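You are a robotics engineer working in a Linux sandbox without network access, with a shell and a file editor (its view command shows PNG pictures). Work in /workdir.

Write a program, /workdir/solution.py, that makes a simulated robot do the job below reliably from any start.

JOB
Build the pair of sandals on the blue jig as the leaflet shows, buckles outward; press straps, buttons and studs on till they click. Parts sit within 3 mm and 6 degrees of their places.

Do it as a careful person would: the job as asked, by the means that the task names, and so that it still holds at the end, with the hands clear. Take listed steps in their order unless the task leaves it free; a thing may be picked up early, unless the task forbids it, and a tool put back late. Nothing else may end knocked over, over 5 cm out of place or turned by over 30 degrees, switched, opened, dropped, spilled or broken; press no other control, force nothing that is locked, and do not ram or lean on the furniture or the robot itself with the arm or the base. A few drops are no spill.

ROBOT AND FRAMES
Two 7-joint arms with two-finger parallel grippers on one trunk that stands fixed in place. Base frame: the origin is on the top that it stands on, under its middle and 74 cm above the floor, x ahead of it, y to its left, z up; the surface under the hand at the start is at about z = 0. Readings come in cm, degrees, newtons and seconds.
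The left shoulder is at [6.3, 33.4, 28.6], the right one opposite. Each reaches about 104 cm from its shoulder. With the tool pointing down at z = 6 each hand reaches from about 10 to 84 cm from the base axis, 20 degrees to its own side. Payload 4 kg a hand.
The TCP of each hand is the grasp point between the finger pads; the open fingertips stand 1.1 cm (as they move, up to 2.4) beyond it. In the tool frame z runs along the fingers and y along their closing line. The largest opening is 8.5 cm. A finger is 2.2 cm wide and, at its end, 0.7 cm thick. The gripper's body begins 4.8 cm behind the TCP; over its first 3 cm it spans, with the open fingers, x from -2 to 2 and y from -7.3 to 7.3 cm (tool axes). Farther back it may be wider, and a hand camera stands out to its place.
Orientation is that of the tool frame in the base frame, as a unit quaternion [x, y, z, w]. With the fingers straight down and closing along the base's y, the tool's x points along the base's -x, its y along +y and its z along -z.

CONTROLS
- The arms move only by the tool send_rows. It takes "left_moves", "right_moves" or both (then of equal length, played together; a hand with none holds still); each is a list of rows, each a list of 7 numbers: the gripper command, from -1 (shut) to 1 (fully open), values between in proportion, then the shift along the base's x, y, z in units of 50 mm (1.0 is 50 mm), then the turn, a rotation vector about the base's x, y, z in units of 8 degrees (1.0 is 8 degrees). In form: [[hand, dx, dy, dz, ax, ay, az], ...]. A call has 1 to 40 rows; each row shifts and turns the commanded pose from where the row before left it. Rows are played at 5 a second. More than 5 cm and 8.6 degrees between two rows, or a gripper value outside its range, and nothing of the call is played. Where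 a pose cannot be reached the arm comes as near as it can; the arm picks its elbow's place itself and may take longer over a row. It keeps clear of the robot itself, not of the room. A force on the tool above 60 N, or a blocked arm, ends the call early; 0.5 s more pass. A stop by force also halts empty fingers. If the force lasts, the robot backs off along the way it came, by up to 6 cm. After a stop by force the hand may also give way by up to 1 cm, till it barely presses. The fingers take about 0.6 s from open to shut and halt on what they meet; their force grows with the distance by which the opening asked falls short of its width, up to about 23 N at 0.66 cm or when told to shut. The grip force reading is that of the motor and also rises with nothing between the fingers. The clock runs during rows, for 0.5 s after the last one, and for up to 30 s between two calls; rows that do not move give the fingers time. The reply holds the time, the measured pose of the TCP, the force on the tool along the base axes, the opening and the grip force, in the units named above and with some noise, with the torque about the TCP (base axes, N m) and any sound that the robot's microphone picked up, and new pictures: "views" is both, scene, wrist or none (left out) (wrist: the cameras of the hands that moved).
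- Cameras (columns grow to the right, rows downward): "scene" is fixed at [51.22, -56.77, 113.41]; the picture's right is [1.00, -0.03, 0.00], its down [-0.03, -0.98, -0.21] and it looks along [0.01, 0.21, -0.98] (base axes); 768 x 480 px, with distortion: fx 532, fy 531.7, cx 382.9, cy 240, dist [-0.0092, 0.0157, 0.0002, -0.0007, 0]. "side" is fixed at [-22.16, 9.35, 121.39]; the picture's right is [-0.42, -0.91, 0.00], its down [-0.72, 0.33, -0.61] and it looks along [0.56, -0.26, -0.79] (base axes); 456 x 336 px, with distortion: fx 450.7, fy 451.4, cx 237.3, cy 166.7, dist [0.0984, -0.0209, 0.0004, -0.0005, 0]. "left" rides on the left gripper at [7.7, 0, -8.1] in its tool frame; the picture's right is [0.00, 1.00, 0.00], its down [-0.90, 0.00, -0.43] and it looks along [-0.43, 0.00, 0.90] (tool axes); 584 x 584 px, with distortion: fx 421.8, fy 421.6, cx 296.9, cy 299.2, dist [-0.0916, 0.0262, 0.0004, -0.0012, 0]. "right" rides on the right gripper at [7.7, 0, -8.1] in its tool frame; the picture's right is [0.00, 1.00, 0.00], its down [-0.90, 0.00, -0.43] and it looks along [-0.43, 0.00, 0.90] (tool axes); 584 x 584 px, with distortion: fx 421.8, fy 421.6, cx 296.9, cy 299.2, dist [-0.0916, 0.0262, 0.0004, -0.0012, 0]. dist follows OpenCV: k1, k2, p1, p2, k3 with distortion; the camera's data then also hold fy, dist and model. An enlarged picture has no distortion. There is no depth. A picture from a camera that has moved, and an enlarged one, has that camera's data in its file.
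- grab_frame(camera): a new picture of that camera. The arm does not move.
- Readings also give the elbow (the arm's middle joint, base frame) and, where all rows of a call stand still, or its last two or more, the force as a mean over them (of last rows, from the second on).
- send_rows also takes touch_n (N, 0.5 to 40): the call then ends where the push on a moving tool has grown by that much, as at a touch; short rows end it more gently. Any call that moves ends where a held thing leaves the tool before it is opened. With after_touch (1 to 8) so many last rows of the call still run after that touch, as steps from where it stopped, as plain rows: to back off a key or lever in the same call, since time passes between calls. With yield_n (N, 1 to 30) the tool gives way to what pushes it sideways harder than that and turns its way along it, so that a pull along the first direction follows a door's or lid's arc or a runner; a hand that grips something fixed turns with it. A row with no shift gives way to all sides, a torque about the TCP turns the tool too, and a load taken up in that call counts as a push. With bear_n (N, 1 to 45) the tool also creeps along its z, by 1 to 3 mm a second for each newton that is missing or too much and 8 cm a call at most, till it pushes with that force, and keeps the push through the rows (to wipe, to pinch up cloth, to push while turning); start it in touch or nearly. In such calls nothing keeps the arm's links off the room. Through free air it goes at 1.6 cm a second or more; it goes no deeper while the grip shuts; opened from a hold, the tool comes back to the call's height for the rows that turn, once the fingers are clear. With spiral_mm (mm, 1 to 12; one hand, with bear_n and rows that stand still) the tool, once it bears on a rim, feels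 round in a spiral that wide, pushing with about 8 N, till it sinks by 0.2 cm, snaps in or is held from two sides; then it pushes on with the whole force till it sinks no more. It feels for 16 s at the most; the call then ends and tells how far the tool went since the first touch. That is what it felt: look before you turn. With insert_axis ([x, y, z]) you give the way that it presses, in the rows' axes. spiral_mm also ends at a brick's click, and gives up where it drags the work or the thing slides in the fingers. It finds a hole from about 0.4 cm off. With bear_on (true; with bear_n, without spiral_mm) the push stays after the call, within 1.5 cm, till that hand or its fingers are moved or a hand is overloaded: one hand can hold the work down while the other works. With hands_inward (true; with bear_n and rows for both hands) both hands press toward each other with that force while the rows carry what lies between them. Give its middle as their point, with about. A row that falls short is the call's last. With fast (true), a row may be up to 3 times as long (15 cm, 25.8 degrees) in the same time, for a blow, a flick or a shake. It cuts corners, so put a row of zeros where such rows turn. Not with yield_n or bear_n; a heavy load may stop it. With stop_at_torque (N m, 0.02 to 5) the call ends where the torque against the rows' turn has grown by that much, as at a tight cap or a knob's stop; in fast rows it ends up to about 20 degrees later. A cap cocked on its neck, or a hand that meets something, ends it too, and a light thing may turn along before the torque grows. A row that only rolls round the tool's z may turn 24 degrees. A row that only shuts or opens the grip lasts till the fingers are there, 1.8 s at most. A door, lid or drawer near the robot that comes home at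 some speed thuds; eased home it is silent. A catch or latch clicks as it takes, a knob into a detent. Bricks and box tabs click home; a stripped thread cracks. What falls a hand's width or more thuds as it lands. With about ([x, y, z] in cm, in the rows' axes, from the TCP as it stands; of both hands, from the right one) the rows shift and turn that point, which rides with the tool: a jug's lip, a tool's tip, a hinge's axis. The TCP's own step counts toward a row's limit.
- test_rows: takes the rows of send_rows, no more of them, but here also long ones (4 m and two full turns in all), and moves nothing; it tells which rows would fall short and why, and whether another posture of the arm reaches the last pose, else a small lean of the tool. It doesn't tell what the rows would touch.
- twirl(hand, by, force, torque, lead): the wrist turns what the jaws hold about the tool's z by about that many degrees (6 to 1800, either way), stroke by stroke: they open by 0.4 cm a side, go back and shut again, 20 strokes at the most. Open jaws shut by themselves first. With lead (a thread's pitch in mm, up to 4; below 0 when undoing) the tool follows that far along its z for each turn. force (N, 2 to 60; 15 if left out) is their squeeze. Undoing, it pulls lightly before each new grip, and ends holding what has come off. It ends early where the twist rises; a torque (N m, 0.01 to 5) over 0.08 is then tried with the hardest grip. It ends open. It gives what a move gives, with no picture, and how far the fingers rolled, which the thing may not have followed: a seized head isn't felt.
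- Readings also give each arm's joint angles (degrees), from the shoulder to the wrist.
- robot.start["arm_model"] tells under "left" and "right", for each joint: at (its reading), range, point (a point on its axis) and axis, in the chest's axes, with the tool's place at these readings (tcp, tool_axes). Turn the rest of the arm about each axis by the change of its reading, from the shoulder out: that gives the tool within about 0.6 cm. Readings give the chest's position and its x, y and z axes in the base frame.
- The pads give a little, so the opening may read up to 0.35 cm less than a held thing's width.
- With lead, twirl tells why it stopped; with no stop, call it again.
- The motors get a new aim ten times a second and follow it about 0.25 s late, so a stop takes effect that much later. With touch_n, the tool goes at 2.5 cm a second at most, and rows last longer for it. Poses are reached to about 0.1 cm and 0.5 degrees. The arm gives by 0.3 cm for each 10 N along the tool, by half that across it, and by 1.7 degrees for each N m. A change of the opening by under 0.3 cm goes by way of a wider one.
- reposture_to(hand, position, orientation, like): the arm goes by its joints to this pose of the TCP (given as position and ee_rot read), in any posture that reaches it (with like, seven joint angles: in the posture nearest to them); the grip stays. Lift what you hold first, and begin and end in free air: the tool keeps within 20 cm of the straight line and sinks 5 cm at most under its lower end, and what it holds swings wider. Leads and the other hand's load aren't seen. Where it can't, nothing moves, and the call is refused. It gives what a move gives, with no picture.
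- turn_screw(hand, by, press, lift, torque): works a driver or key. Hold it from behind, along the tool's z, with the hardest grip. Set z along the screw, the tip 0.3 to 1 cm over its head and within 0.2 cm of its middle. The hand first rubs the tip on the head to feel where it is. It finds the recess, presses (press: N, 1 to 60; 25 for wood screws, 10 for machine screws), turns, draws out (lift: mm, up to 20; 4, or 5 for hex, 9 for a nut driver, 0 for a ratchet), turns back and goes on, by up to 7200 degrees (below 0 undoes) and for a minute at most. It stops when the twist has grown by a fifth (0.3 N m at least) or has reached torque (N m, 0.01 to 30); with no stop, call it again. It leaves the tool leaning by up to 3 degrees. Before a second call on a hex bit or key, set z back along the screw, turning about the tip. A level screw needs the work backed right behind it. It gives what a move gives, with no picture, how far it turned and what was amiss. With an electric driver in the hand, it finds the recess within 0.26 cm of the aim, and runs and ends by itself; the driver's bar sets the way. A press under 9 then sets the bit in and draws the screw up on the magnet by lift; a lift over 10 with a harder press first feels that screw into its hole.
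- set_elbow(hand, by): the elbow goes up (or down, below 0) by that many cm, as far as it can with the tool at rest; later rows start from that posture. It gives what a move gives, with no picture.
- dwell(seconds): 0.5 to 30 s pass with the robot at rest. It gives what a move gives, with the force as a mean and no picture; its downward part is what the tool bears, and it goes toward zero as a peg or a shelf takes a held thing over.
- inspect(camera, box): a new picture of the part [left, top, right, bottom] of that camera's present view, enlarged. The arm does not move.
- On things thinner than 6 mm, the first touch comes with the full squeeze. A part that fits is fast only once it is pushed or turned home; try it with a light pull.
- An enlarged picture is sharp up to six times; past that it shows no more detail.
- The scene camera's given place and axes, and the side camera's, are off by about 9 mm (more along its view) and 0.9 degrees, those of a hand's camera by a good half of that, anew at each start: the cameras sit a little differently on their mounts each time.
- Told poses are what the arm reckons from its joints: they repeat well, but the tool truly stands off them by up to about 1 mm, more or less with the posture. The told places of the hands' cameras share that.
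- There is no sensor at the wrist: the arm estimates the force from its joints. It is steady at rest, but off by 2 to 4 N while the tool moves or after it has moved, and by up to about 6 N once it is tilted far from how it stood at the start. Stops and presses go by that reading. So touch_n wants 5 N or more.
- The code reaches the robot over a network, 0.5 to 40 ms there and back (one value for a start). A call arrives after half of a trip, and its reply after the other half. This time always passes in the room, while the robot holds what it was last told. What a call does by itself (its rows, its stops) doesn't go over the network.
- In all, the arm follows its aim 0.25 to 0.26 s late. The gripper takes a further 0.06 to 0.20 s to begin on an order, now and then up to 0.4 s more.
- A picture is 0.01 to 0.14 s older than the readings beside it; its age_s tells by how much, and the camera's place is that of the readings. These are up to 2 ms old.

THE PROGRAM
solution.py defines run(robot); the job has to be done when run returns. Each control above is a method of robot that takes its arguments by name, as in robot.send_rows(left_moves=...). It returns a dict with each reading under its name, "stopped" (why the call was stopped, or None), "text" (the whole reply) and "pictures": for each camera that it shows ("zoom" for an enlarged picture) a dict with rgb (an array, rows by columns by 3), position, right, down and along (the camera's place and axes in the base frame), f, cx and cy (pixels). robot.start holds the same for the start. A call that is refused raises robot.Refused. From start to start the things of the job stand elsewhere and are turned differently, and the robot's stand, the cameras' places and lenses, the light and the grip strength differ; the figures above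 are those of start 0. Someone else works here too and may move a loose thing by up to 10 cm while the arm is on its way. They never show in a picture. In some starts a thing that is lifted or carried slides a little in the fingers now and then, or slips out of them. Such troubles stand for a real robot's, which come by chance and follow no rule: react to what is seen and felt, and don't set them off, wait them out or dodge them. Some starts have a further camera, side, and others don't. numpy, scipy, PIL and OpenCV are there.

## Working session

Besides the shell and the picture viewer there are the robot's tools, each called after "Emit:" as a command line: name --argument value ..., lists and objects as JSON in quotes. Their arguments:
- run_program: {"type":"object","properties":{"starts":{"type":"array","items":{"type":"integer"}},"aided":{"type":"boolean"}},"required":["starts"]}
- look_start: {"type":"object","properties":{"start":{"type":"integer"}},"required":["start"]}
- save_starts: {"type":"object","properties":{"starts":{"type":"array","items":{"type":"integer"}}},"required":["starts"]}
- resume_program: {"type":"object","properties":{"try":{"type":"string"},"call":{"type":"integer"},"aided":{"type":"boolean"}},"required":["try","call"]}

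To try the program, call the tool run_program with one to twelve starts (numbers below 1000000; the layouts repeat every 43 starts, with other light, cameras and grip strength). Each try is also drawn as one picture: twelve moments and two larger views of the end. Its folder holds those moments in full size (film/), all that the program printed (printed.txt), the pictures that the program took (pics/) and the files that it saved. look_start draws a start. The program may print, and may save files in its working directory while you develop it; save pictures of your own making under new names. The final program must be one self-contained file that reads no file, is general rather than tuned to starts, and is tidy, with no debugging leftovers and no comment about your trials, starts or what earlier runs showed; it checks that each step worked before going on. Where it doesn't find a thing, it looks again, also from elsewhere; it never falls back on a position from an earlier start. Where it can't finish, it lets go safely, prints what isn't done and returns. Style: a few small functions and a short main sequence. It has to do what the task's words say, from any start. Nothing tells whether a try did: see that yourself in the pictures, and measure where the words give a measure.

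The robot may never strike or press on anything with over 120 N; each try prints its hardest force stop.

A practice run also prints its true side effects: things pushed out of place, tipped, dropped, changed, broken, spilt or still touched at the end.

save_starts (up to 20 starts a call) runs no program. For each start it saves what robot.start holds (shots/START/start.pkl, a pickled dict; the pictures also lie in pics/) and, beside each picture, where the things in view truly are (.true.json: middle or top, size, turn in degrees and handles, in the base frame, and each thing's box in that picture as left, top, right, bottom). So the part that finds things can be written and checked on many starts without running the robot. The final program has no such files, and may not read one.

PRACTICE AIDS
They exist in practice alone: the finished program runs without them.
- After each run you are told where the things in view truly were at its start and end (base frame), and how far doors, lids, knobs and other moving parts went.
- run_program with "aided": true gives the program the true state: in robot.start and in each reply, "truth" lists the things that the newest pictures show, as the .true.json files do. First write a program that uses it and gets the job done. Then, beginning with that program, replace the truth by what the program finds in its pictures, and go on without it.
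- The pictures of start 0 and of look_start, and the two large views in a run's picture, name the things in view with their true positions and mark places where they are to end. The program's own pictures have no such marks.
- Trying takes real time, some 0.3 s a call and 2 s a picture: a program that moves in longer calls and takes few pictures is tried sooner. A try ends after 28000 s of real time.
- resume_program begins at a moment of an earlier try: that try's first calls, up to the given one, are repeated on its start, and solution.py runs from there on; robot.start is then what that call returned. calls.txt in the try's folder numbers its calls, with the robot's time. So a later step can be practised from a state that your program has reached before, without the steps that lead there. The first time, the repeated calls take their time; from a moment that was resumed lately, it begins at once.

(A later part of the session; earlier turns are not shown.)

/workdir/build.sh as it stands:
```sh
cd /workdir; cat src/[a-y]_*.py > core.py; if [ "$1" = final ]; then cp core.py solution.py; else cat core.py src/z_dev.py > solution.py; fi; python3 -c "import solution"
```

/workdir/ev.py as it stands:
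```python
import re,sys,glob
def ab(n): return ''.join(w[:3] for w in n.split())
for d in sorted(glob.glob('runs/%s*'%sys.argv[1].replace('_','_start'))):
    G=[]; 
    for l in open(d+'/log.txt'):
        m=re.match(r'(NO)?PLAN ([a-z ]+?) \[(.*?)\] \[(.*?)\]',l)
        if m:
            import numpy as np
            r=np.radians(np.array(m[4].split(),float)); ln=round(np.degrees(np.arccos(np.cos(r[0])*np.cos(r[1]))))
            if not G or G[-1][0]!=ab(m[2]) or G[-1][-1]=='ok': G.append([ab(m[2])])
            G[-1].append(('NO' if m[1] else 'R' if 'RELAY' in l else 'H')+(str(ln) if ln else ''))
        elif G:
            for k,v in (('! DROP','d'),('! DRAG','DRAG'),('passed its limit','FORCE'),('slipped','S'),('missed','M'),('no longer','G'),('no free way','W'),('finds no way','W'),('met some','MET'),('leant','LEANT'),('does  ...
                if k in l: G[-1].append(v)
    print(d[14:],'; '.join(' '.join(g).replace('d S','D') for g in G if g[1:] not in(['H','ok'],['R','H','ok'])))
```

View /workdir/runs/032_start96/film.png

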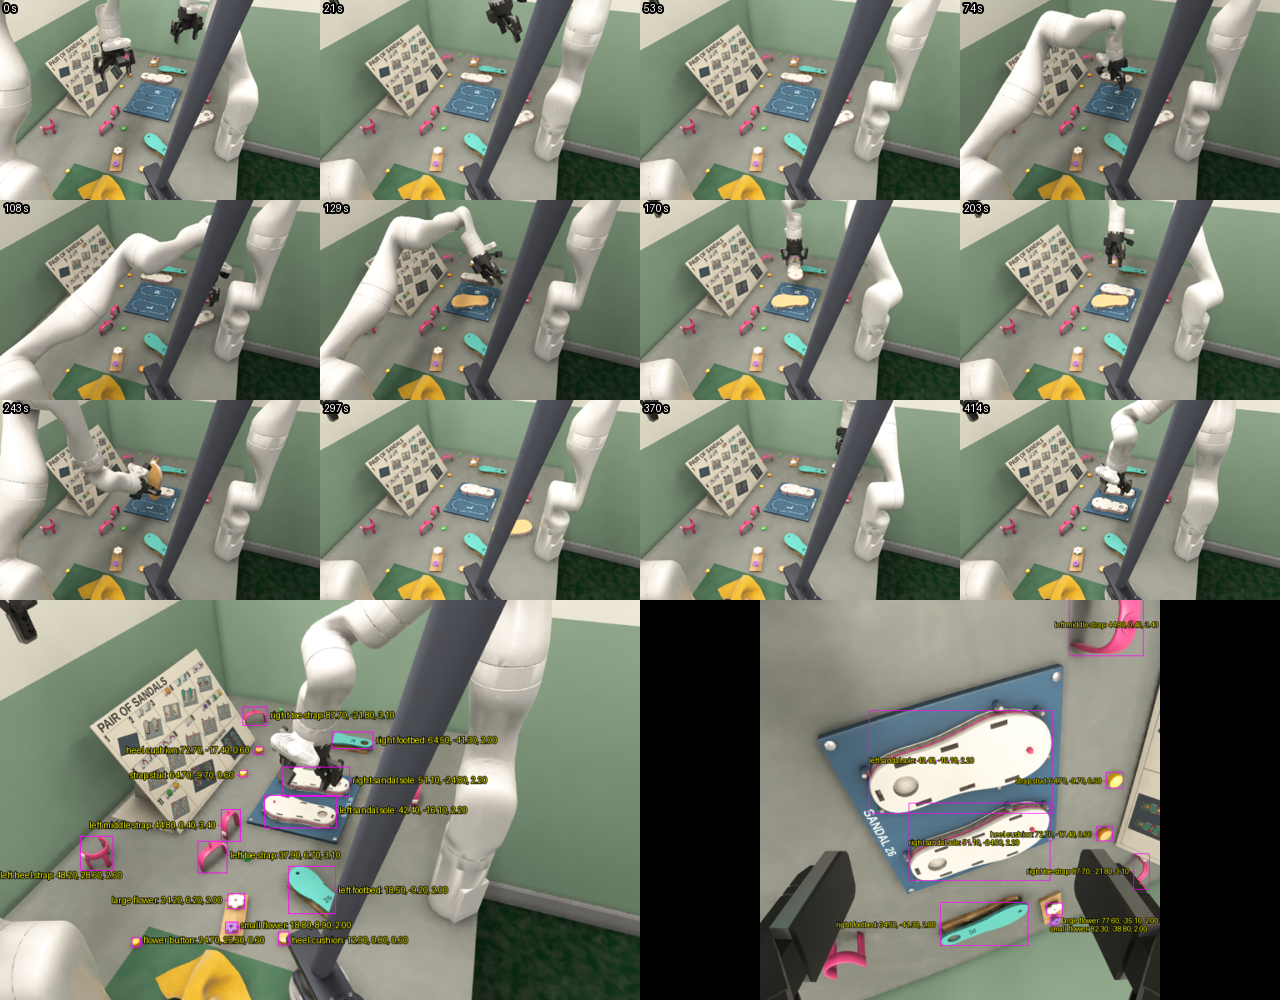

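```bash
cd /workdir && sh build.sh; tail -20 mc.py; (timeout 500 python3 mc.py 0 15 > v/mc1.txt 2>&1 &) ; timeout 500 python3 mc.py 15 30 > v/mc2.txt 2>&1; sleep 20; cut -c1-170 v/mc1.txt v/mc2.txt
```

```text
                    a=pick.arm
                    try: b.travel(a,pick.joints)
                    except Setback: b.balked.append(pick); raise
                    a.reply[a.name+'_finger_gap']=pick.grip.width; a.load=Thing(part.shape,inv(pick.hold)); b.loose.remove(part)
                    try: b.travel(a,put.joints)
                    finally: a.load=None; b.loose.append(part); a.reply[a.name+'_finger_gap']=8.5
                    if put.seat is not seat or pick.cost+put.cost>650: ev.append('%s%s t%d c%d+%d'%('' if put.seat is seat else 'R:',a.name[0],slant(pick.low)+.5,pick.cost,put.cost))
                    if put.seat is seat: break
                    part.pose=put.seat.pose
                except Setback as e:
                    ev.append(str(e)[:26])
                    if 'neither' in str(e) or 'look' in str(e): ev.append('FAIL %s'%part.centre[:2].round()); break
            else: ev.append('FAIL')
            if time.process_time()-t1>12: ev.append('%ds'%(time.process_time()-t1))
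            if ev and (VERB or len(ev)>1): out.append(''.join(w[:3] for w in nm.split())+' '+','.join(ev))
            b.loose.remove(part); seat.thing=Thing(seat.shape,seat.pose); b.mounted.append(seat.thing)
    if out: print(k,'%ds'%(time.process_time()-t0),'; '.join(out),flush=True)
VERB=len(sys.argv)>3
if __name__=='__main__':
  for k in range(int(sys.argv[1]),int(sys.argv[2])): play(k)
6 48s righeestr neither,FAIL [  7. -46.]
18 64s rigfoo the left arm has no free w,the left arm has no free w,R:r t0 c120+12; lefheestr the right arm has no free ,r t20 c536+143; rigmidstr the left arm has no fre
20 68s rigmidstr the left arm has no free w,the left arm has no free w,R:r t30 c460+155,26s
```

```bash
cd /workdir && cat build.sh; pgrep -f mc.py; mkdir -p old && cd old && cat ../src_028/*.py > solution.py && for f in ../*.py; do b=$(basename $f); [ $b = solution.py ] || cp $f .; done; for d in shots runs start0 v; do ln -sfn ../$d $d; done; cp ../*.pkl . 2>/dev/null; (timeout 200 python3 mc.py 6 7 | cut -c1-300) ; cd ..; cat v/mc1.txt v/mc2.txt | cut -c1-500
```

```text
cd /workdir; cat src/[a-y]_*.py > core.py; if [ "$1" = final ]; then cp core.py solution.py; else cat core.py src/z_dev.py > solution.py; fi; python3 -c "import solution"
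9338
6 44s righeestr neither,FAIL [  7. -46.]
6 48s righeestr neither,FAIL [  7. -46.]
18 64s rigfoo the left arm has no free w,the left arm has no free w,R:r t0 c120+12; lefheestr the right arm has no free ,r t20 c536+143; rigmidstr the left arm has no free w,the left arm has no free w,R:l t10 c221+58,16s
20 68s rigmidstr the left arm has no free w,the left arm has no free w,R:r t30 c460+155,26s
```

```bash
cd /workdir && pkill -f mc.py; rm -rf old; sh build.sh; grep -n "^NOPLAN" src/z_dev.py
```

```text
90:NOPLAN=[]; LIMIT=3300; SEEN=[]; DROP=0.0; SEED=1
```

Emit:
run_program --starts '[104,105,106,107,108,109,110,111,112,113,114,115]' --aided true

```text
start 104: the program ran to its end; ended at 1360 s after 751 calls; force stops 0; side effects: none; picture: runs/033_start104/film.png
truly, at the start (base frame, cm): left sandal sole middle [33.3, 17.1, 1.2], turned -90.0 degrees; left footbed middle [34.6, 26.9, 2.0], turned -79.0 degrees; heel cushion middle [54.8, -3.3, 0.6], turned -55.0 degrees; large flower middle [55.7, 24.0, 2.0], turned -61.0 degrees; small flower middle [52.7, 29.3, 2.0], turned -61.0 degrees; right sandal sole middle [31.0, -21.8, 1.2], turned -92.0 degrees; right footbed middle [32.1, -31.4, 2.0], turned -96.0 degrees; heel cushion middle [31.6, -38.6, 0.6], turned -54.0 degrees; large flower middle [47.7, -24.2, 2.0], turned -96.0 degrees; small flower middle [47.1, -30.1, 2.0], turned -96.0 degrees; left toe strap middle [37.9, 36.9, 3.1], turned 92.0 degrees; left middle strap middle [18.1, 15.7, 3.4], turned -43.0 degrees; left heel strap middle [16.0, 43.2, 2.6], turned 25.0 degrees; flower button middle [49.6, -6.0, 0.6], turned 172.0 degrees; strap stud middle [52.4, -15.2, 0.6], turned 148.0 degrees; right toe strap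 middle [14.4, -10.8, 3.1], turned -115.0 degrees
truly, at the end (base frame, cm): left sandal sole middle [33.5, 3.7, 2.2], turned -90.0 degrees; left footbed middle [33.5, 3.7, 3.0], turned -90.0 degrees; heel cushion middle [27.7, -8.6, 2.7], turned -85.0 degrees; large flower middle [37.7, 3.7, 6.4], turned -30.0 degrees; small flower middle [37.7, 3.7, 6.9], turned -151.0 degrees; right sandal sole middle [33.6, -8.7, 2.2], turned -90.0 degrees; right footbed middle [33.6, -8.6, 3.0], turned -90.0 degrees; heel cushion middle [27.6, 3.7, 2.7], turned -55.0 degrees; large flower middle [37.7, -8.6, 6.4], turned -30.0 degrees; small flower middle [37.7, -8.6, 6.9], turned -90.0 degrees; left toe strap middle [37.6, 3.8, 4.7], turned -90.0 degrees; left middle strap middle [32.8, 3.9, 5.0], turned -90.0 degrees; left heel strap middle [27.2, 3.8, 4.2], turned -90.0 degrees; flower button middle [37.6, 3.7, 7.8], turned -95.0 degrees; strap stud middle [32.8, 3.7, 8.3], turned -149.0 degrees; right toe strap middle [37.7, -8.8, 4.7], turned -90.0 degrees
Setback: the right arm has no free way.
Setback: the right arm has no free way.
Setback: the right arm has no free way.
Both sandals are built.
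END sim 1360 real 1926 cpu 135 pics 206

start 105: the program ran to its end; ended at 1566 s after 863 calls; force stops 0; side effects: none; picture: runs/033_start105/film.png
truly, at the start (base frame, cm): left sandal sole middle [25.4, -17.1, 1.2], turned -22.0 degrees; left footbed middle [18.7, -3.3, 2.0], turned -27.0 degrees; heel cushion middle [16.9, 9.0, 0.6], turned 55.0 degrees; large flower middle [33.0, 3.2, 2.0], turned -38.0 degrees; small flower middle [28.3, 6.9, 2.0], turned -38.0 degrees; right sandal sole middle [42.6, -47.7, 1.2], turned 70.0 degrees; right footbed middle [66.6, -39.4, 2.0], turned -56.0 degrees; heel cushion middle [72.2, -12.9, 0.6], turned 122.0 degrees; large flower middle [85.2, -26.8, 2.0], turned -75.0 degrees; small flower middle [86.7, -32.6, 2.0], turned -75.0 degrees; left toe strap middle [46.6, 4.4, 3.1], turned 129.0 degrees; left middle strap middle [22.4, 17.0, 3.4], turned -130.0 degrees; left heel strap middle [39.3, -0.6, 2.6], turned 48.0 degrees; flower button middle [37.6, 13.5, 0.6], turned -127.0 degrees; strap stud middle [39.7, 9.0, 0.6], turned -8.0 degrees; right toe strap middle [76.6, -18.7, 3.1], turned -55.0 degrees
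truly, at the end (base frame, cm): left sandal sole middle [42.3, -16.1, 2.2], turned -45.0 degrees; left footbed middle [42.3, -16.1, 3.0], turned -45.0 degrees; heel cushion middle [38.2, -20.3, 2.7], turned 42.0 degrees; large flower middle [45.3, -13.2, 6.4], turned -105.0 degrees; small flower middle [54.0, -22.0, 6.9], turned -105.0 degrees; right sandal sole middle [51.1, -24.9, 2.2], turned -45.0 degrees; right footbed middle [51.1, -24.9, 3.0], turned -45.0 degrees; heel cushion middle [46.9, -29.0, 2.7], turned 109.0 degrees; large flower middle [54.0, -21.9, 6.4], turned -105.0 degrees; small flower middle [45.3, -13.2, 6.9], turned -105.0 degrees; left toe strap middle [45.1, -13.1, 4.7], turned -45.0 degrees; left middle strap middle [41.7, -16.5, 5.0], turned -45.0 degrees; left heel strap middle [37.8, -20.5, 4.2], turned -44.0 degrees; flower button middle [45.2, -13.2, 7.8], turned -172.0 degrees; strap stud middle [41.8, -16.6, 8.3], turned -53.0 degrees; right toe strap middle [54.1, -22.1, 4.7], turned -45.0 degrees
Setback: the right sole is no longer where it was.
Setback: neither hand can get at the small flower.
Both sandals are built.
END sim 1566 real 2200 cpu 177 pics 242

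start 106: the program ran to its end; ended at 1344 s after 710 calls; force stops 0; side effects: none; picture: runs/033_start106/film.png
truly, at the start (base frame, cm): left sandal sole middle [18.5, 13.7, 1.2], turned -61.0 degrees; left footbed middle [21.3, 26.7, 2.0], turned -95.0 degrees; heel cushion middle [54.7, -5.4, 0.6], turned 5.0 degrees; large flower middle [38.2, 28.7, 2.0], turned -122.0 degrees; small flower middle [41.4, 33.7, 2.0], turned -122.0 degrees; right sandal sole middle [11.6, -6.5, 1.2], turned -171.0 degrees; right footbed middle [29.8, -33.9, 2.0], turned -83.0 degrees; heel cushion middle [29.7, -43.1, 0.6], turned -171.0 degrees; large flower middle [43.8, -35.2, 2.0], turned -63.0 degrees; small flower middle [46.5, -40.6, 2.0], turned -63.0 degrees; left toe strap middle [44.7, 19.7, 3.1], turned 150.0 degrees; left middle strap middle [57.1, 39.7, 3.4], turned 49.0 degrees; left heel strap middle [18.0, 35.8, 2.6], turned -147.0 degrees; flower button middle [51.7, 27.3, 0.6], turned -139.0 degrees; strap stud middle [48.2, -2.0, 0.6], turned 154.0 degrees; right toe strap middle [48.2, -20.7, 3.1], turned -91.0 degrees
truly, at the end (base frame, cm): left sandal sole middle [33.7, 3.7, 2.2], turned -90.0 degrees; left footbed middle [33.7, 3.7, 3.0], turned -90.0 degrees; heel cushion middle [27.8, -8.6, 2.7], turned -18.0 degrees; large flower middle [37.8, 3.7, 6.4], turned -150.0 degrees; small flower middle [37.8, 3.7, 6.9], turned -150.0 degrees; right sandal sole middle [33.6, -8.7, 2.2], turned -91.0 degrees; right footbed middle [33.7, -8.7, 3.0], turned -91.0 degrees; heel cushion middle [27.8, 3.8, 2.7], turned 49.0 degrees; large flower middle [37.8, -8.7, 6.4], turned -30.0 degrees; small flower middle [37.8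, -8.7, 6.9], turned -30.0 degrees; left toe strap middle [37.8, 3.8, 4.7], turned -90.0 degrees; left middle strap middle [33.0, 3.9, 5.0], turned -90.0 degrees; left heel strap middle [27.3, 3.9, 4.2], turned -90.0 degrees; flower button middle [37.8, 3.7, 7.8], turned 130.0 degrees; strap stud middle [33.0, 3.8, 8.3], turned 152.0 degrees; right toe strap middle [37.8, -8.8, 4.7], turned -90.0 degrees
Setback: the right sole is no longer where it was.
Setback: the left arm has no free way.
Both sandals are built.
END sim 1344 real 1845 cpu 148 pics 203

start 107: the program ran to its end; ended at 81 s after 42 calls; force stops 0; side effects: none; picture: runs/033_start107/film.png
truly, at the start (base frame, cm): left sandal sole middle [15.6, -17.6, 1.2], turned -63.0 degrees; left footbed middle [32.0, -3.0, 2.0], turned -81.0 degrees; heel cushion middle [39.6, 11.8, 0.6], turned -4.0 degrees; large flower middle [48.7, -4.8, 2.0], turned -97.0 degrees; small flower middle [49.5, 1.1, 2.0], turned -97.0 degrees; right sandal sole middle [32.1, -52.2, 1.2], turned -85.0 degrees; right footbed middle [27.9, -65.8, 2.0], turned -76.0 degrees; heel cushion middle [34.2, -73.6, 0.6], turned -94.0 degrees; large flower middle [51.8, -63.4, 2.0], turned -91.0 degrees; small flower middle [51.7, -69.4, 2.0], turned -91.0 degrees; left toe strap middle [12.1, -2.8, 3.1], turned 5.0 degrees; left middle strap middle [33.9, 9.5, 3.4], turned 51.0 degrees; left heel strap middle [12.9, 10.0, 2.6], turned 151.0 degrees; flower button middle [57.3, -3.5, 0.6], turned -34.0 degrees; strap stud middle [44.5, -12.1, 0.6], turned -149.0 degrees; right toe strap middle [47.7, -50.3, 3.1], turned 178.0 degrees
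truly, at the end (base frame, cm): left sandal sole middle [15.6, -17.6, 1.2], turned -63.0 degrees; left footbed middle [32.0, -3.0, 2.0], turned -81.0 degrees; heel cushion middle [39.6, 11.8, 0.6], turned -4.0 degrees; large flower middle [48.7, -4.8, 2.0], turned -97.0 degrees; small flower middle [49.5, 1.1, 2.0], turned -97.0 degrees; right sandal sole middle [32.1, -52.2, 1.2], turned -85.0 degrees; right footbed middle [27.9, -65.8, 2.0], turned -76.0 degrees; heel cushion middle [34.2, -73.6, 0.6], turned -94.0 degrees; large flower middle [51.8, -63.4, 2.0], turned -91.0 degrees; small flower middle [51.7, -69.4, 2.0], turned -91.0 degrees; left toe strap middle [12.1, -2.8, 3.1], turned 5.0 degrees; left middle strap middle [33.9, 9.5, 3.4], turned 51.0 degrees; left heel strap middle [12.9, 10.0, 2.6], turned 151.0 degrees; flower button middle [57.3, -3.5, 0.6], turned -34.0 degrees; strap stud middle [44.5, -12.1, 0.6], turned -149.0 degrees; right toe strap middle [47.7, -50.3, 3.1], turned 178.0 degrees
Not done, since the left camera cannot make out the jig. Still to be mounted: all parts.
END sim 81 real 128 cpu 7 pics 20

start 108: the program ran to its end; ended at 1256 s after 674 calls; force stops 0; side effects: none; picture: runs/033_start108/film.png
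truly, at the start (base frame, cm): left sandal sole middle [17.5, 4.9, 1.2], turned -95.0 degrees; left footbed middle [22.9, 15.8, 2.0], turned -89.0 degrees; heel cushion middle [54.4, 29.5, 0.6], turned -147.0 degrees; large flower middle [48.4, 20.1, 2.0], turned -90.0 degrees; small flower middle [48.4, 26.1, 2.0], turned -90.0 degrees; right sandal sole middle [29.6, -33.2, 1.2], turned -91.0 degrees; right footbed middle [23.4, -43.0, 2.0], turned -82.0 degrees; heel cushion middle [26.4, -52.8, 0.6], turned -171.0 degrees; large flower middle [45.6, -38.1, 2.0], turned -100.0 degrees; small flower middle [44.6, -44.0, 2.0], turned -100.0 degrees; left toe strap middle [27.4, 26.8, 3.1], turned 103.0 degrees; left middle strap middle [57.4, 12.6, 3.4], turned 110.0 degrees; left heel strap middle [37.3, 9.8, 2.6], turned -140.0 degrees; flower button middle [43.4, -28.9, 0.6], turned 107.0 degrees; strap stud middle [49.9, -2.3, 0.6], turned -18.0 degrees; right toe strap middle [55.3, -47.5, 3.1], turned -29.0 degrees
truly, at the end (base frame, cm): left sandal sole middle [33.6, -6.3, 2.2], turned -90.0 degrees; left footbed middle [33.7, -6.2, 3.0], turned -90.0 degrees; heel cushion middle [27.8, -6.3, 2.7], turned 124.0 degrees; large flower middle [37.8, -6.2, 6.4], turned -30.0 degrees; small flower middle [37.8, -6.3, 6.9], turned -90.0 degrees; right sandal sole middle [33.6, -18.6, 2.2], turned -91.0 degrees; right footbed middle [33.6, -18.6, 3.0], turned -91.0 degrees; heel cushion middle [27.8, -18.5, 2.7], turned 160.0 degrees; large flower middle [37.7, -18.6, 6.4], turned -30.0 degrees; small flower middle [37.8, -18.6, 6.9], turned -31.0 degrees; left toe strap middle [37.8, -6.1, 4.7], turned -90.0 degrees; left middle strap middle [33.0,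 -6.1, 5.0], turned -90.0 degrees; left heel strap middle [27.3, -6.2, 4.2], turned -89.0 degrees; flower button middle [37.8, -6.3, 7.8], turned -157.0 degrees; strap stud middle [33.0, -6.3, 8.3], turned -19.0 degrees; right toe strap middle [37.7, -18.8, 4.7], turned -91.0 degrees
Setback: the right heel strap is no longer where it was.
Both sandals are built.
END sim 1256 real 1724 cpu 105 pics 176

start 109: the program ran to its end; ended at 1297 s after 681 calls; force stops 0; side effects: none; picture: runs/033_start109/film.png
truly, at the start (base frame, cm): left sandal sole middle [26.1, -13.2, 1.2], turned -88.0 degrees; left footbed middle [24.1, -2.4, 2.0], turned -76.0 degrees; heel cushion middle [18.4, 8.6, 0.6], turned 66.0 degrees; large flower middle [45.1, -5.0, 2.0], turned -82.0 degrees; small flower middle [44.3, 0.9, 2.0], turned -82.0 degrees; right sandal sole middle [29.4, -52.3, 1.2], turned -85.0 degrees; right footbed middle [26.3, -63.6, 2.0], turned -78.0 degrees; heel cushion middle [46.1, -41.8, 0.6], turned -57.0 degrees; large flower middle [43.1, -61.8, 2.0], turned -80.0 degrees; small flower middle [44.1, -67.8, 2.0], turned -80.0 degrees; left toe strap middle [40.3, -14.6, 3.1], turned 98.0 degrees; left middle strap middle [46.8, 11.7, 3.4], turned 60.0 degrees; left heel strap middle [11.4, -20.5, 2.6], turned -9.0 degrees; flower button middle [43.3, -22.7, 0.6], turned -67.0 degrees; strap stud middle [46.3, -30.6, 0.6], turned 117.0 degrees; right toe strap middle [51.9, -58.3, 3.1], turned -42.0 degrees
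truly, at the end (base frame, cm): left sandal sole middle [28.5, -26.3, 2.2], turned -90.0 degrees; left footbed middle [28.6, -26.3, 3.0], turned -89.0 degrees; heel cushion middle [22.6, -26.3, 2.7], turned 37.0 degrees; large flower middle [32.6, -26.3, 6.4], turned -90.0 degrees; small flower middle [32.6, -26.2, 6.9], turned -90.0 degrees; right sandal sole middle [28.6, -38.6, 2.2], turned -91.0 degrees; right footbed middle [28.7, -38.6, 3.0], turned -90.0 degrees; heel cushion middle [22.8, -38.6, 2.7], turned -150.0 degrees; large flower middle [32.7, -38.6, 6.4], turned -30.0 degrees; small flower middle [32.8, -38.6, 6.9], turned -30.0 degrees; left toe strap middle [32.6, -26.1, 4.7], turned -90.0 degrees; left middle strap middle [27.8, -26.1, 5.0], turned -89.0 degrees; left heel strap middle [22.2, -26.2, 4.2], turned -89.0 degrees; flower button middle [32.6, -26.2, 7.8], turned -48.0 degrees; strap stud middle [27.8, -26.2, 8.3], turned 147.0 degrees; right toe strap middle [32.8, -38.8, 4.7], turned -91.0 degrees
Both sandals are built.
END sim 1297 real 1829 cpu 156 pics 181

start 110: the program ran to its end; ended at 1112 s after 637 calls; force stops 0; side effects: none; picture: runs/033_start110/film.png
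truly, at the start (base frame, cm): left sandal sole middle [29.1, -12.4, 1.2], turned 126.0 degrees; left footbed middle [24.6, -1.9, 2.0], turned -45.0 degrees; heel cushion middle [25.7, 13.8, 0.6], turned 168.0 degrees; large flower middle [37.1, 5.2, 2.0], turned -60.0 degrees; small flower middle [34.1, 10.4, 2.0], turned -60.0 degrees; right sandal sole middle [58.5, -35.9, 1.2], turned -47.0 degrees; right footbed middle [67.4, -43.1, 2.0], turned -27.0 degrees; heel cushion middle [55.3, -49.7, 0.6], turned 173.0 degrees; large flower middle [78.4, -33.1, 2.0], turned -47.0 degrees; small flower middle [82.5, -37.5, 2.0], turned -47.0 degrees; left toe strap middle [44.1, -3.3, 3.1], turned 173.0 degrees; left middle strap middle [49.4, 25.4, 3.4], turned 7.0 degrees; left heel strap middle [7.8, -7.9, 2.6], turned 168.0 degrees; flower button middle [42.9, 10.5, 0.6], turned 168.0 degrees; strap stud middle [15.5, 3.3, 0.6], turned -83.0 degrees; right toe strap middle [92.7, -35.1, 3.1], turned 19.0 degrees
truly, at the end (base frame, cm): left sandal sole middle [42.4, -16.2, 2.2], turned -45.0 degrees; left footbed middle [42.4, -16.1, 3.0], turned -44.0 degrees; heel cushion middle [38.3, -20.3, 2.7], turned 122.0 degrees; large flower middle [45.3, -13.3, 6.4], turned -105.0 degrees; small flower middle [45.3, -13.2, 6.9], turned -105.0 degrees; right sandal sole middle [51.1, -24.8, 2.2], turned -46.0 degrees; right footbed middle [51.2, -24.8, 3.0], turned -46.0 degrees; heel cushion middle [46.9, -28.8, 2.7], turned -145.0 degrees; large flower middle [54.1, -21.8, 6.4], turned -165.0 degrees; small flower middle [54.1, -21.9, 6.9], turned 14.0 degrees; left toe strap middle [45.2, -13.1, 4.7], turned -45.0 degrees; left middle strap middle [41.8,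 -16.5, 5.0], turned -45.0 degrees; left heel strap middle [37.8, -20.6, 4.2], turned -44.0 degrees; flower button middle [45.3, -13.2, 7.8], turned 123.0 degrees; strap stud middle [41.9, -16.6, 8.3], turned -135.0 degrees; right toe strap middle [54.2, -22.0, 4.7], turned -46.0 degrees
Both sandals are built.
END sim 1112 real 1540 cpu 78 pics 176

start 111: the program ran to its end; ended at 1008 s after 571 calls; force stops 0; side effects: none; picture: runs/033_start111/film.png
truly, at the start (base frame, cm): left sandal sole middle [22.3, -14.6, 1.2], turned -83.0 degrees; left footbed middle [23.2, -1.7, 2.0], turned -74.0 degrees; heel cushion middle [52.3, -36.2, 0.6], turned 60.0 degrees; large flower middle [41.8, -0.5, 2.0], turned -107.0 degrees; small flower middle [43.6, 5.2, 2.0], turned -107.0 degrees; right sandal sole middle [31.8, -50.7, 1.2], turned -92.0 degrees; right footbed middle [30.5, -62.0, 2.0], turned -95.0 degrees; heel cushion middle [51.0, -71.1, 0.6], turned -40.0 degrees; large flower middle [43.0, -59.0, 2.0], turned -85.0 degrees; small flower middle [43.5, -65.0, 2.0], turned -85.0 degrees; left toe strap middle [42.1, -11.6, 3.1], turned -155.0 degrees; left middle strap middle [61.8, 9.9, 3.4], turned -108.0 degrees; left heel strap middle [15.3, 12.1, 2.6], turned 96.0 degrees; flower button middle [48.9, -7.2, 0.6], turned -64.0 degrees; strap stud middle [53.2, -50.9, 0.6], turned -135.0 degrees; right toe strap middle [16.1, -55.4, 3.1], turned -173.0 degrees
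truly, at the end (base frame, cm): left sandal sole middle [33.6, -26.3, 2.2], turned -89.0 degrees; left footbed middle [33.6, -26.3, 3.0], turned -89.0 degrees; heel cushion middle [27.8, -26.4, 2.7], turned 130.0 degrees; large flower middle [37.7, -26.2, 6.4], turned -149.0 degrees; small flower middle [37.7, -26.3, 6.9], turned -149.0 degrees; right sandal sole middle [33.6, -38.7, 2.2], turned -90.0 degrees; right footbed middle [33.6, -38.7, 3.0], turned -90.0 degrees; heel cushion middle [27.8, -38.6, 2.7], turned -104.0 degrees; large flower middle [37.7, -38.7, 6.4], turned -91.0 degrees; small flower middle [37.8, -38.7, 6.9], turned -30.0 degrees; left toe strap middle [37.7, -26.1, 4.7], turned -89.0 degrees; left middle strap middle [32.9, -26.2, 5.0], turned -89.0 degrees; left heel strap middle [27.3, -26.3, 4.2], turned -89.0 degrees; flower button middle [37.7, -26.3, 7.8], turned -160.0 degrees; strap stud middle [32.9, -26.3, 8.3], turned -66.0 degrees; right toe strap middle [37.7, -38.8, 4.7], turned -90.0 degrees
Setback: the right arm has no free way.
Both sandals are built.
END sim 1008 real 1437 cpu 75 pics 165

start 112: the program ran to its end; ended at 1636 s after 839 calls; force stops 0; side effects: none; picture: runs/033_start112/film.png
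truly, at the start (base frame, cm): left sandal sole middle [46.0, 15.1, 1.2], turned 94.0 degrees; left footbed middle [32.6, 25.3, 2.0], turned -90.0 degrees; heel cushion middle [32.3, 44.7, 0.6], turned -163.0 degrees; large flower middle [50.2, 25.1, 2.0], turned -110.0 degrees; small flower middle [52.2, 30.8, 2.0], turned -110.0 degrees; right sandal sole middle [32.8, -18.9, 1.2], turned 90.0 degrees; right footbed middle [22.8, -33.9, 2.0], turned -117.0 degrees; heel cushion middle [55.1, -41.4, 0.6], turned 4.0 degrees; large flower middle [42.9, -34.5, 2.0], turned -95.0 degrees; small flower middle [42.4, -40.5, 2.0], turned -95.0 degrees; left toe strap middle [17.3, 37.1, 3.1], turned -112.0 degrees; left middle strap middle [26.7, 40.5, 3.4], turned -53.0 degrees; left heel strap middle [9.4, 9.5, 2.6], turned 29.0 degrees; flower button middle [14.1, -2.7, 0.6], turned 180.0 degrees; strap stud middle [44.0, 31.1, 0.6], turned 17.0 degrees; right toe strap middle [64.6, -32.5, 3.1], turned -66.0 degrees
truly, at the end (base frame, cm): left sandal sole middle [33.6, 3.8, 2.2], turned -90.0 degrees; left footbed middle [33.6, 3.8, 3.0], turned -90.0 degrees; heel cushion middle [27.7, 3.8, 2.7], turned 132.0 degrees; large flower middle [37.8, 3.8, 6.4], turned -151.0 degrees; small flower middle [37.8, 3.8, 6.9], turned -150.0 degrees; right sandal sole middle [33.6, -8.6, 2.2], turned -91.0 degrees; right footbed middle [33.6, -8.6, 3.0], turned -90.0 degrees; heel cushion middle [27.7, -8.5, 2.7], turned 0.0 degrees; large flower middle [37.7, -8.6, 6.4], turned -31.0 degrees; small flower middle [37.8, -8.6, 6.9], turned -31.0 degrees; left toe strap middle [37.7, 3.9, 4.7], turned -90.0 degrees; left middle strap middle [33.0, 3.9, 5.0], turned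 -91.0 degrees; left heel strap middle [27.3, 3.9, 4.2], turned -90.0 degrees; flower button middle [37.7, 3.7, 7.8], turned -177.0 degrees; strap stud middle [32.9, 3.8, 8.3], turned -47.0 degrees; right toe strap middle [37.7, -8.8, 4.7], turned -91.0 degrees
Setback: the left arm has no free way.
Setback: the right arm has no free way.
Both sandals are built.
END sim 1636 real 2367 cpu 248 pics 244

start 113: the program ran to its end; ended at 1081 s after 617 calls; force stops 0; side effects: none; picture: runs/033_start113/film.png
truly, at the start (base frame, cm): left sandal sole middle [10.5, -14.4, 1.2], turned -13.0 degrees; left footbed middle [34.6, 3.8, 2.0], turned -90.0 degrees; heel cushion middle [23.1, -4.4, 0.6], turned -113.0 degrees; large flower middle [47.8, -0.8, 2.0], turned -84.0 degrees; small flower middle [47.1, 5.1, 2.0], turned -84.0 degrees; right sandal sole middle [23.5, -40.5, 1.2], turned 93.0 degrees; right footbed middle [29.4, -51.8, 2.0], turned -83.0 degrees; heel cushion middle [48.2, -18.4, 0.6], turned 16.0 degrees; large flower middle [46.5, -42.0, 2.0], turned -100.0 degrees; small flower middle [45.5, -47.9, 2.0], turned -100.0 degrees; left toe strap middle [47.8, 15.1, 3.1], turned 54.0 degrees; left middle strap middle [21.5, 6.9, 3.4], turned -100.0 degrees; left heel strap middle [11.0, 6.1, 2.6], turned 175.0 degrees; flower button middle [29.9, -4.2, 0.6], turned -167.0 degrees; strap stud middle [39.9, -5.1, 0.6], turned -94.0 degrees; right toe strap middle [50.0, -30.6, 3.1], turned 68.0 degrees
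truly, at the end (base frame, cm): left sandal sole middle [33.6, -16.3, 2.2], turned -89.0 degrees; left footbed middle [33.6, -16.2, 3.0], turned -89.0 degrees; heel cushion middle [27.7, -28.7, 2.7], turned -142.0 degrees; large flower middle [37.8, -16.2, 6.4], turned -89.0 degrees; small flower middle [37.8, -16.2, 6.9], turned -89.0 degrees; right sandal sole middle [33.6, -28.7, 2.2], turned -90.0 degrees; right footbed middle [33.6, -28.7, 3.0], turned -90.0 degrees; heel cushion middle [27.8, -16.4, 2.7], turned 11.0 degrees; large flower middle [37.8, -28.6, 6.4], turned -90.0 degrees; small flower middle [37.7, -28.6, 6.9], turned -90.0 degrees; left toe strap middle [37.8, -16.1, 4.7], turned -90.0 degrees; left middle strap middle [33.0, -16.1, 5.0], turned -90.0 degrees; left heel strap middle [27.3, -16.2, 4.2], turned -90.0 degrees; flower button middle [37.8, -16.2, 7.8], turned 140.0 degrees; strap stud middle [33.0, -16.3, 8.3], turned -151.0 degrees; right toe strap middle [37.7, -28.8, 4.7], turned -90.0 degrees
Both sandals are built.
END sim 1081 real 1527 cpu 83 pics 172

start 114: the program ran to its end; ended at 2178 s after 931 calls; force stops 0; side effects: sd middle r is still touched; picture: runs/033_start114/film.png
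truly, at the start (base frame, cm): left sandal sole middle [10.9, 12.1, 1.2], turned -1.0 degrees; left footbed middle [25.8, 18.7, 2.0], turned -91.0 degrees; heel cushion middle [51.0, 27.0, 0.6], turned 37.0 degrees; large flower middle [42.0, 23.0, 2.0], turned -90.0 degrees; small flower middle [42.0, 29.0, 2.0], turned -90.0 degrees; right sandal sole middle [4.7, -17.2, 1.2], turned -38.0 degrees; right footbed middle [28.7, -39.4, 2.0], turned -87.0 degrees; heel cushion middle [39.4, -23.0, 0.6], turned -58.0 degrees; large flower middle [48.9, -34.5, 2.0], turned -70.0 degrees; small flower middle [50.9, -40.1, 2.0], turned -70.0 degrees; left toe strap middle [34.2, 35.1, 3.1], turned 92.0 degrees; left middle strap middle [46.8, 7.2, 3.4], turned 171.0 degrees; left heel strap middle [22.7, 29.4, 2.6], turned 146.0 degrees; flower button middle [44.6, 15.4, 0.6], turned -78.0 degrees; strap stud middle [36.8, 8.7, 0.6], turned -115.0 degrees; right toe strap middle [2.7, -44.4, 3.1], turned 88.0 degrees
truly, at the end (base frame, cm): left sandal sole middle [10.9, 12.1, 1.2], turned 0.0 degrees; left footbed middle [25.8, 18.7, 2.0], turned -91.0 degrees; heel cushion middle [51.0, 27.0, 0.6], turned 37.0 degrees; large flower middle [42.0, 23.0, 2.0], turned -90.0 degrees; small flower middle [42.0, 29.0, 2.0], turned -90.0 degrees; right sandal sole middle [28.6, -13.7, 2.2], turned -90.0 degrees; right footbed middle [28.7, -13.7, 3.0], turned -90.0 degrees; heel cushion middle [22.8, -13.7, 2.7], turned -26.0 degrees; large flower middle [48.9, -34.5, 2.0], turned -70.0 degrees; small flower middle [50.9, -40.1, 2.0], turned -70.0 degrees; left toe strap middle [34.2, 35.1, 3.1], turned 92.0 degrees; left middle strap middle [46.8, 7.2, 3.4], turned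 171.0 degrees; left heel strap middle [22.7, 29.4, 2.6], turned 146.0 degrees; flower button middle [44.6, 15.4, 0.6], turned -78.0 degrees; strap stud middle [36.8, 8.7, 0.6], turned -115.0 degrees; right toe strap middle [2.7, -44.4, 3.1], turned 88.0 degrees
Setback: the right middle strap does not go in as it is held.
Setback: the right middle strap does not go in as it is held.
Setback: the right middle strap does not go in as it is held.
Traceback (most recent call last):
END sim 2178 real 3301 cpu 637 pics 281

start 115: the program ran to its end; ended at 1176 s after 636 calls; force stops 0; side effects: none; picture: runs/033_start115/film.png
truly, at the start (base frame, cm): left sandal sole middle [17.8, -14.3, 1.2], turned -84.0 degrees; left footbed middle [24.9, -3.7, 2.0], turned -87.0 degrees; heel cushion middle [7.4, -0.4, 0.6], turned -152.0 degrees; large flower middle [47.0, -0.2, 2.0], turned -97.0 degrees; small flower middle [47.7, 5.8, 2.0], turned -97.0 degrees; right sandal sole middle [23.0, -51.5, 1.2], turned -92.0 degrees; right footbed middle [26.1, -61.2, 2.0], turned -90.0 degrees; heel cushion middle [46.3, -26.2, 0.6], turned -47.0 degrees; large flower middle [45.9, -58.5, 2.0], turned -105.0 degrees; small flower middle [44.4, -64.3, 2.0], turned -105.0 degrees; left toe strap middle [40.4, 13.7, 3.1], turned -21.0 degrees; left middle strap middle [32.6, -11.5, 3.4], turned -164.0 degrees; left heel strap middle [26.0, 6.8, 2.6], turned 86.0 degrees; flower button middle [3.1, -15.4, 0.6], turned 7.0 degrees; strap stud middle [50.3, -7.8, 0.6], turned 101.0 degrees; right toe strap middle [28.8, -71.8, 3.1], turned -122.0 degrees
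truly, at the end (base frame, cm): left sandal sole middle [28.7, -26.3, 2.2], turned -89.0 degrees; left footbed middle [28.8, -26.2, 3.0], turned -89.0 degrees; heel cushion middle [22.9, -26.3, 2.7], turned -119.0 degrees; large flower middle [32.9, -26.2, 6.4], turned -89.0 degrees; small flower middle [32.9, -26.2, 6.9], turned -90.0 degrees; right sandal sole middle [28.6, -38.6, 2.2], turned -91.0 degrees; right footbed middle [28.7, -38.7, 3.0], turned -91.0 degrees; heel cushion middle [22.8, -38.5, 2.7], turned -81.0 degrees; large flower middle [32.8, -38.6, 6.4], turned -90.0 degrees; small flower middle [32.8, -38.6, 6.9], turned -90.0 degrees; left toe strap middle [32.9, -26.1, 4.7], turned -89.0 degrees; left middle strap middle [28.1, -26.1, 5.0], turned -89.0 degrees; left heel strap middle [22.4, -26.2, 4.2], turned -89.0 degrees; flower button middle [32.9, -26.2, 7.8], turned 63.0 degrees; strap stud middle [28.1, -26.2, 8.3], turned 42.0 degrees; right toe strap middle [32.8, -38.8, 4.7], turned -90.0 degrees
Both sandals are built.
END sim 1176 real 1661 cpu 108 pics 172
```

```bash
cd /workdir && python3 ev.py 033 | tail -60 && wc -l src/*.py
```

```text
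104 leffoo H m m m ok; lefheestr H W H W R W DRAG H S; lefheestr R90 H ok
105 lefsol H S H S H S H ok; rigsol R1 G H ok; heecus H S H ok; righeestr H S; righeestr R90 R90 H ok; smaflo H S R H ok; smaflo NO180 R180 S H ok
106 rigsol H G H ok; heecus H S R90 H ok; rigmidstr H W H ok
107 
108 righeestr R H G H ok
109 rigtoestr H S R90 R91 H ok
110 lefheestr R H m ok
111 grebut H W H ok
112 rigfoo H W H ok; leftoestr H W H ok; grestu H S H ok
113 
114 rigsol H G H G R R2 NR H ok FAIL; heecus H M H M R6 H ok; rigfoo R H ok FAIL; rigmidstr H M H M R H m m m m m m m m m m X H m m m m m m m m m m X H m m m m m m m m m m X H m m m TIME
115 
   353 src/a_shapes.py
   288 src/b_vision.py
   179 src/c_arm.py
   183 src/d_bench.py
   301 src/e_know.py
   255 src/f_plan.py
   284 src/g_work.py
   134 src/z_dev.py
  1977 total
```

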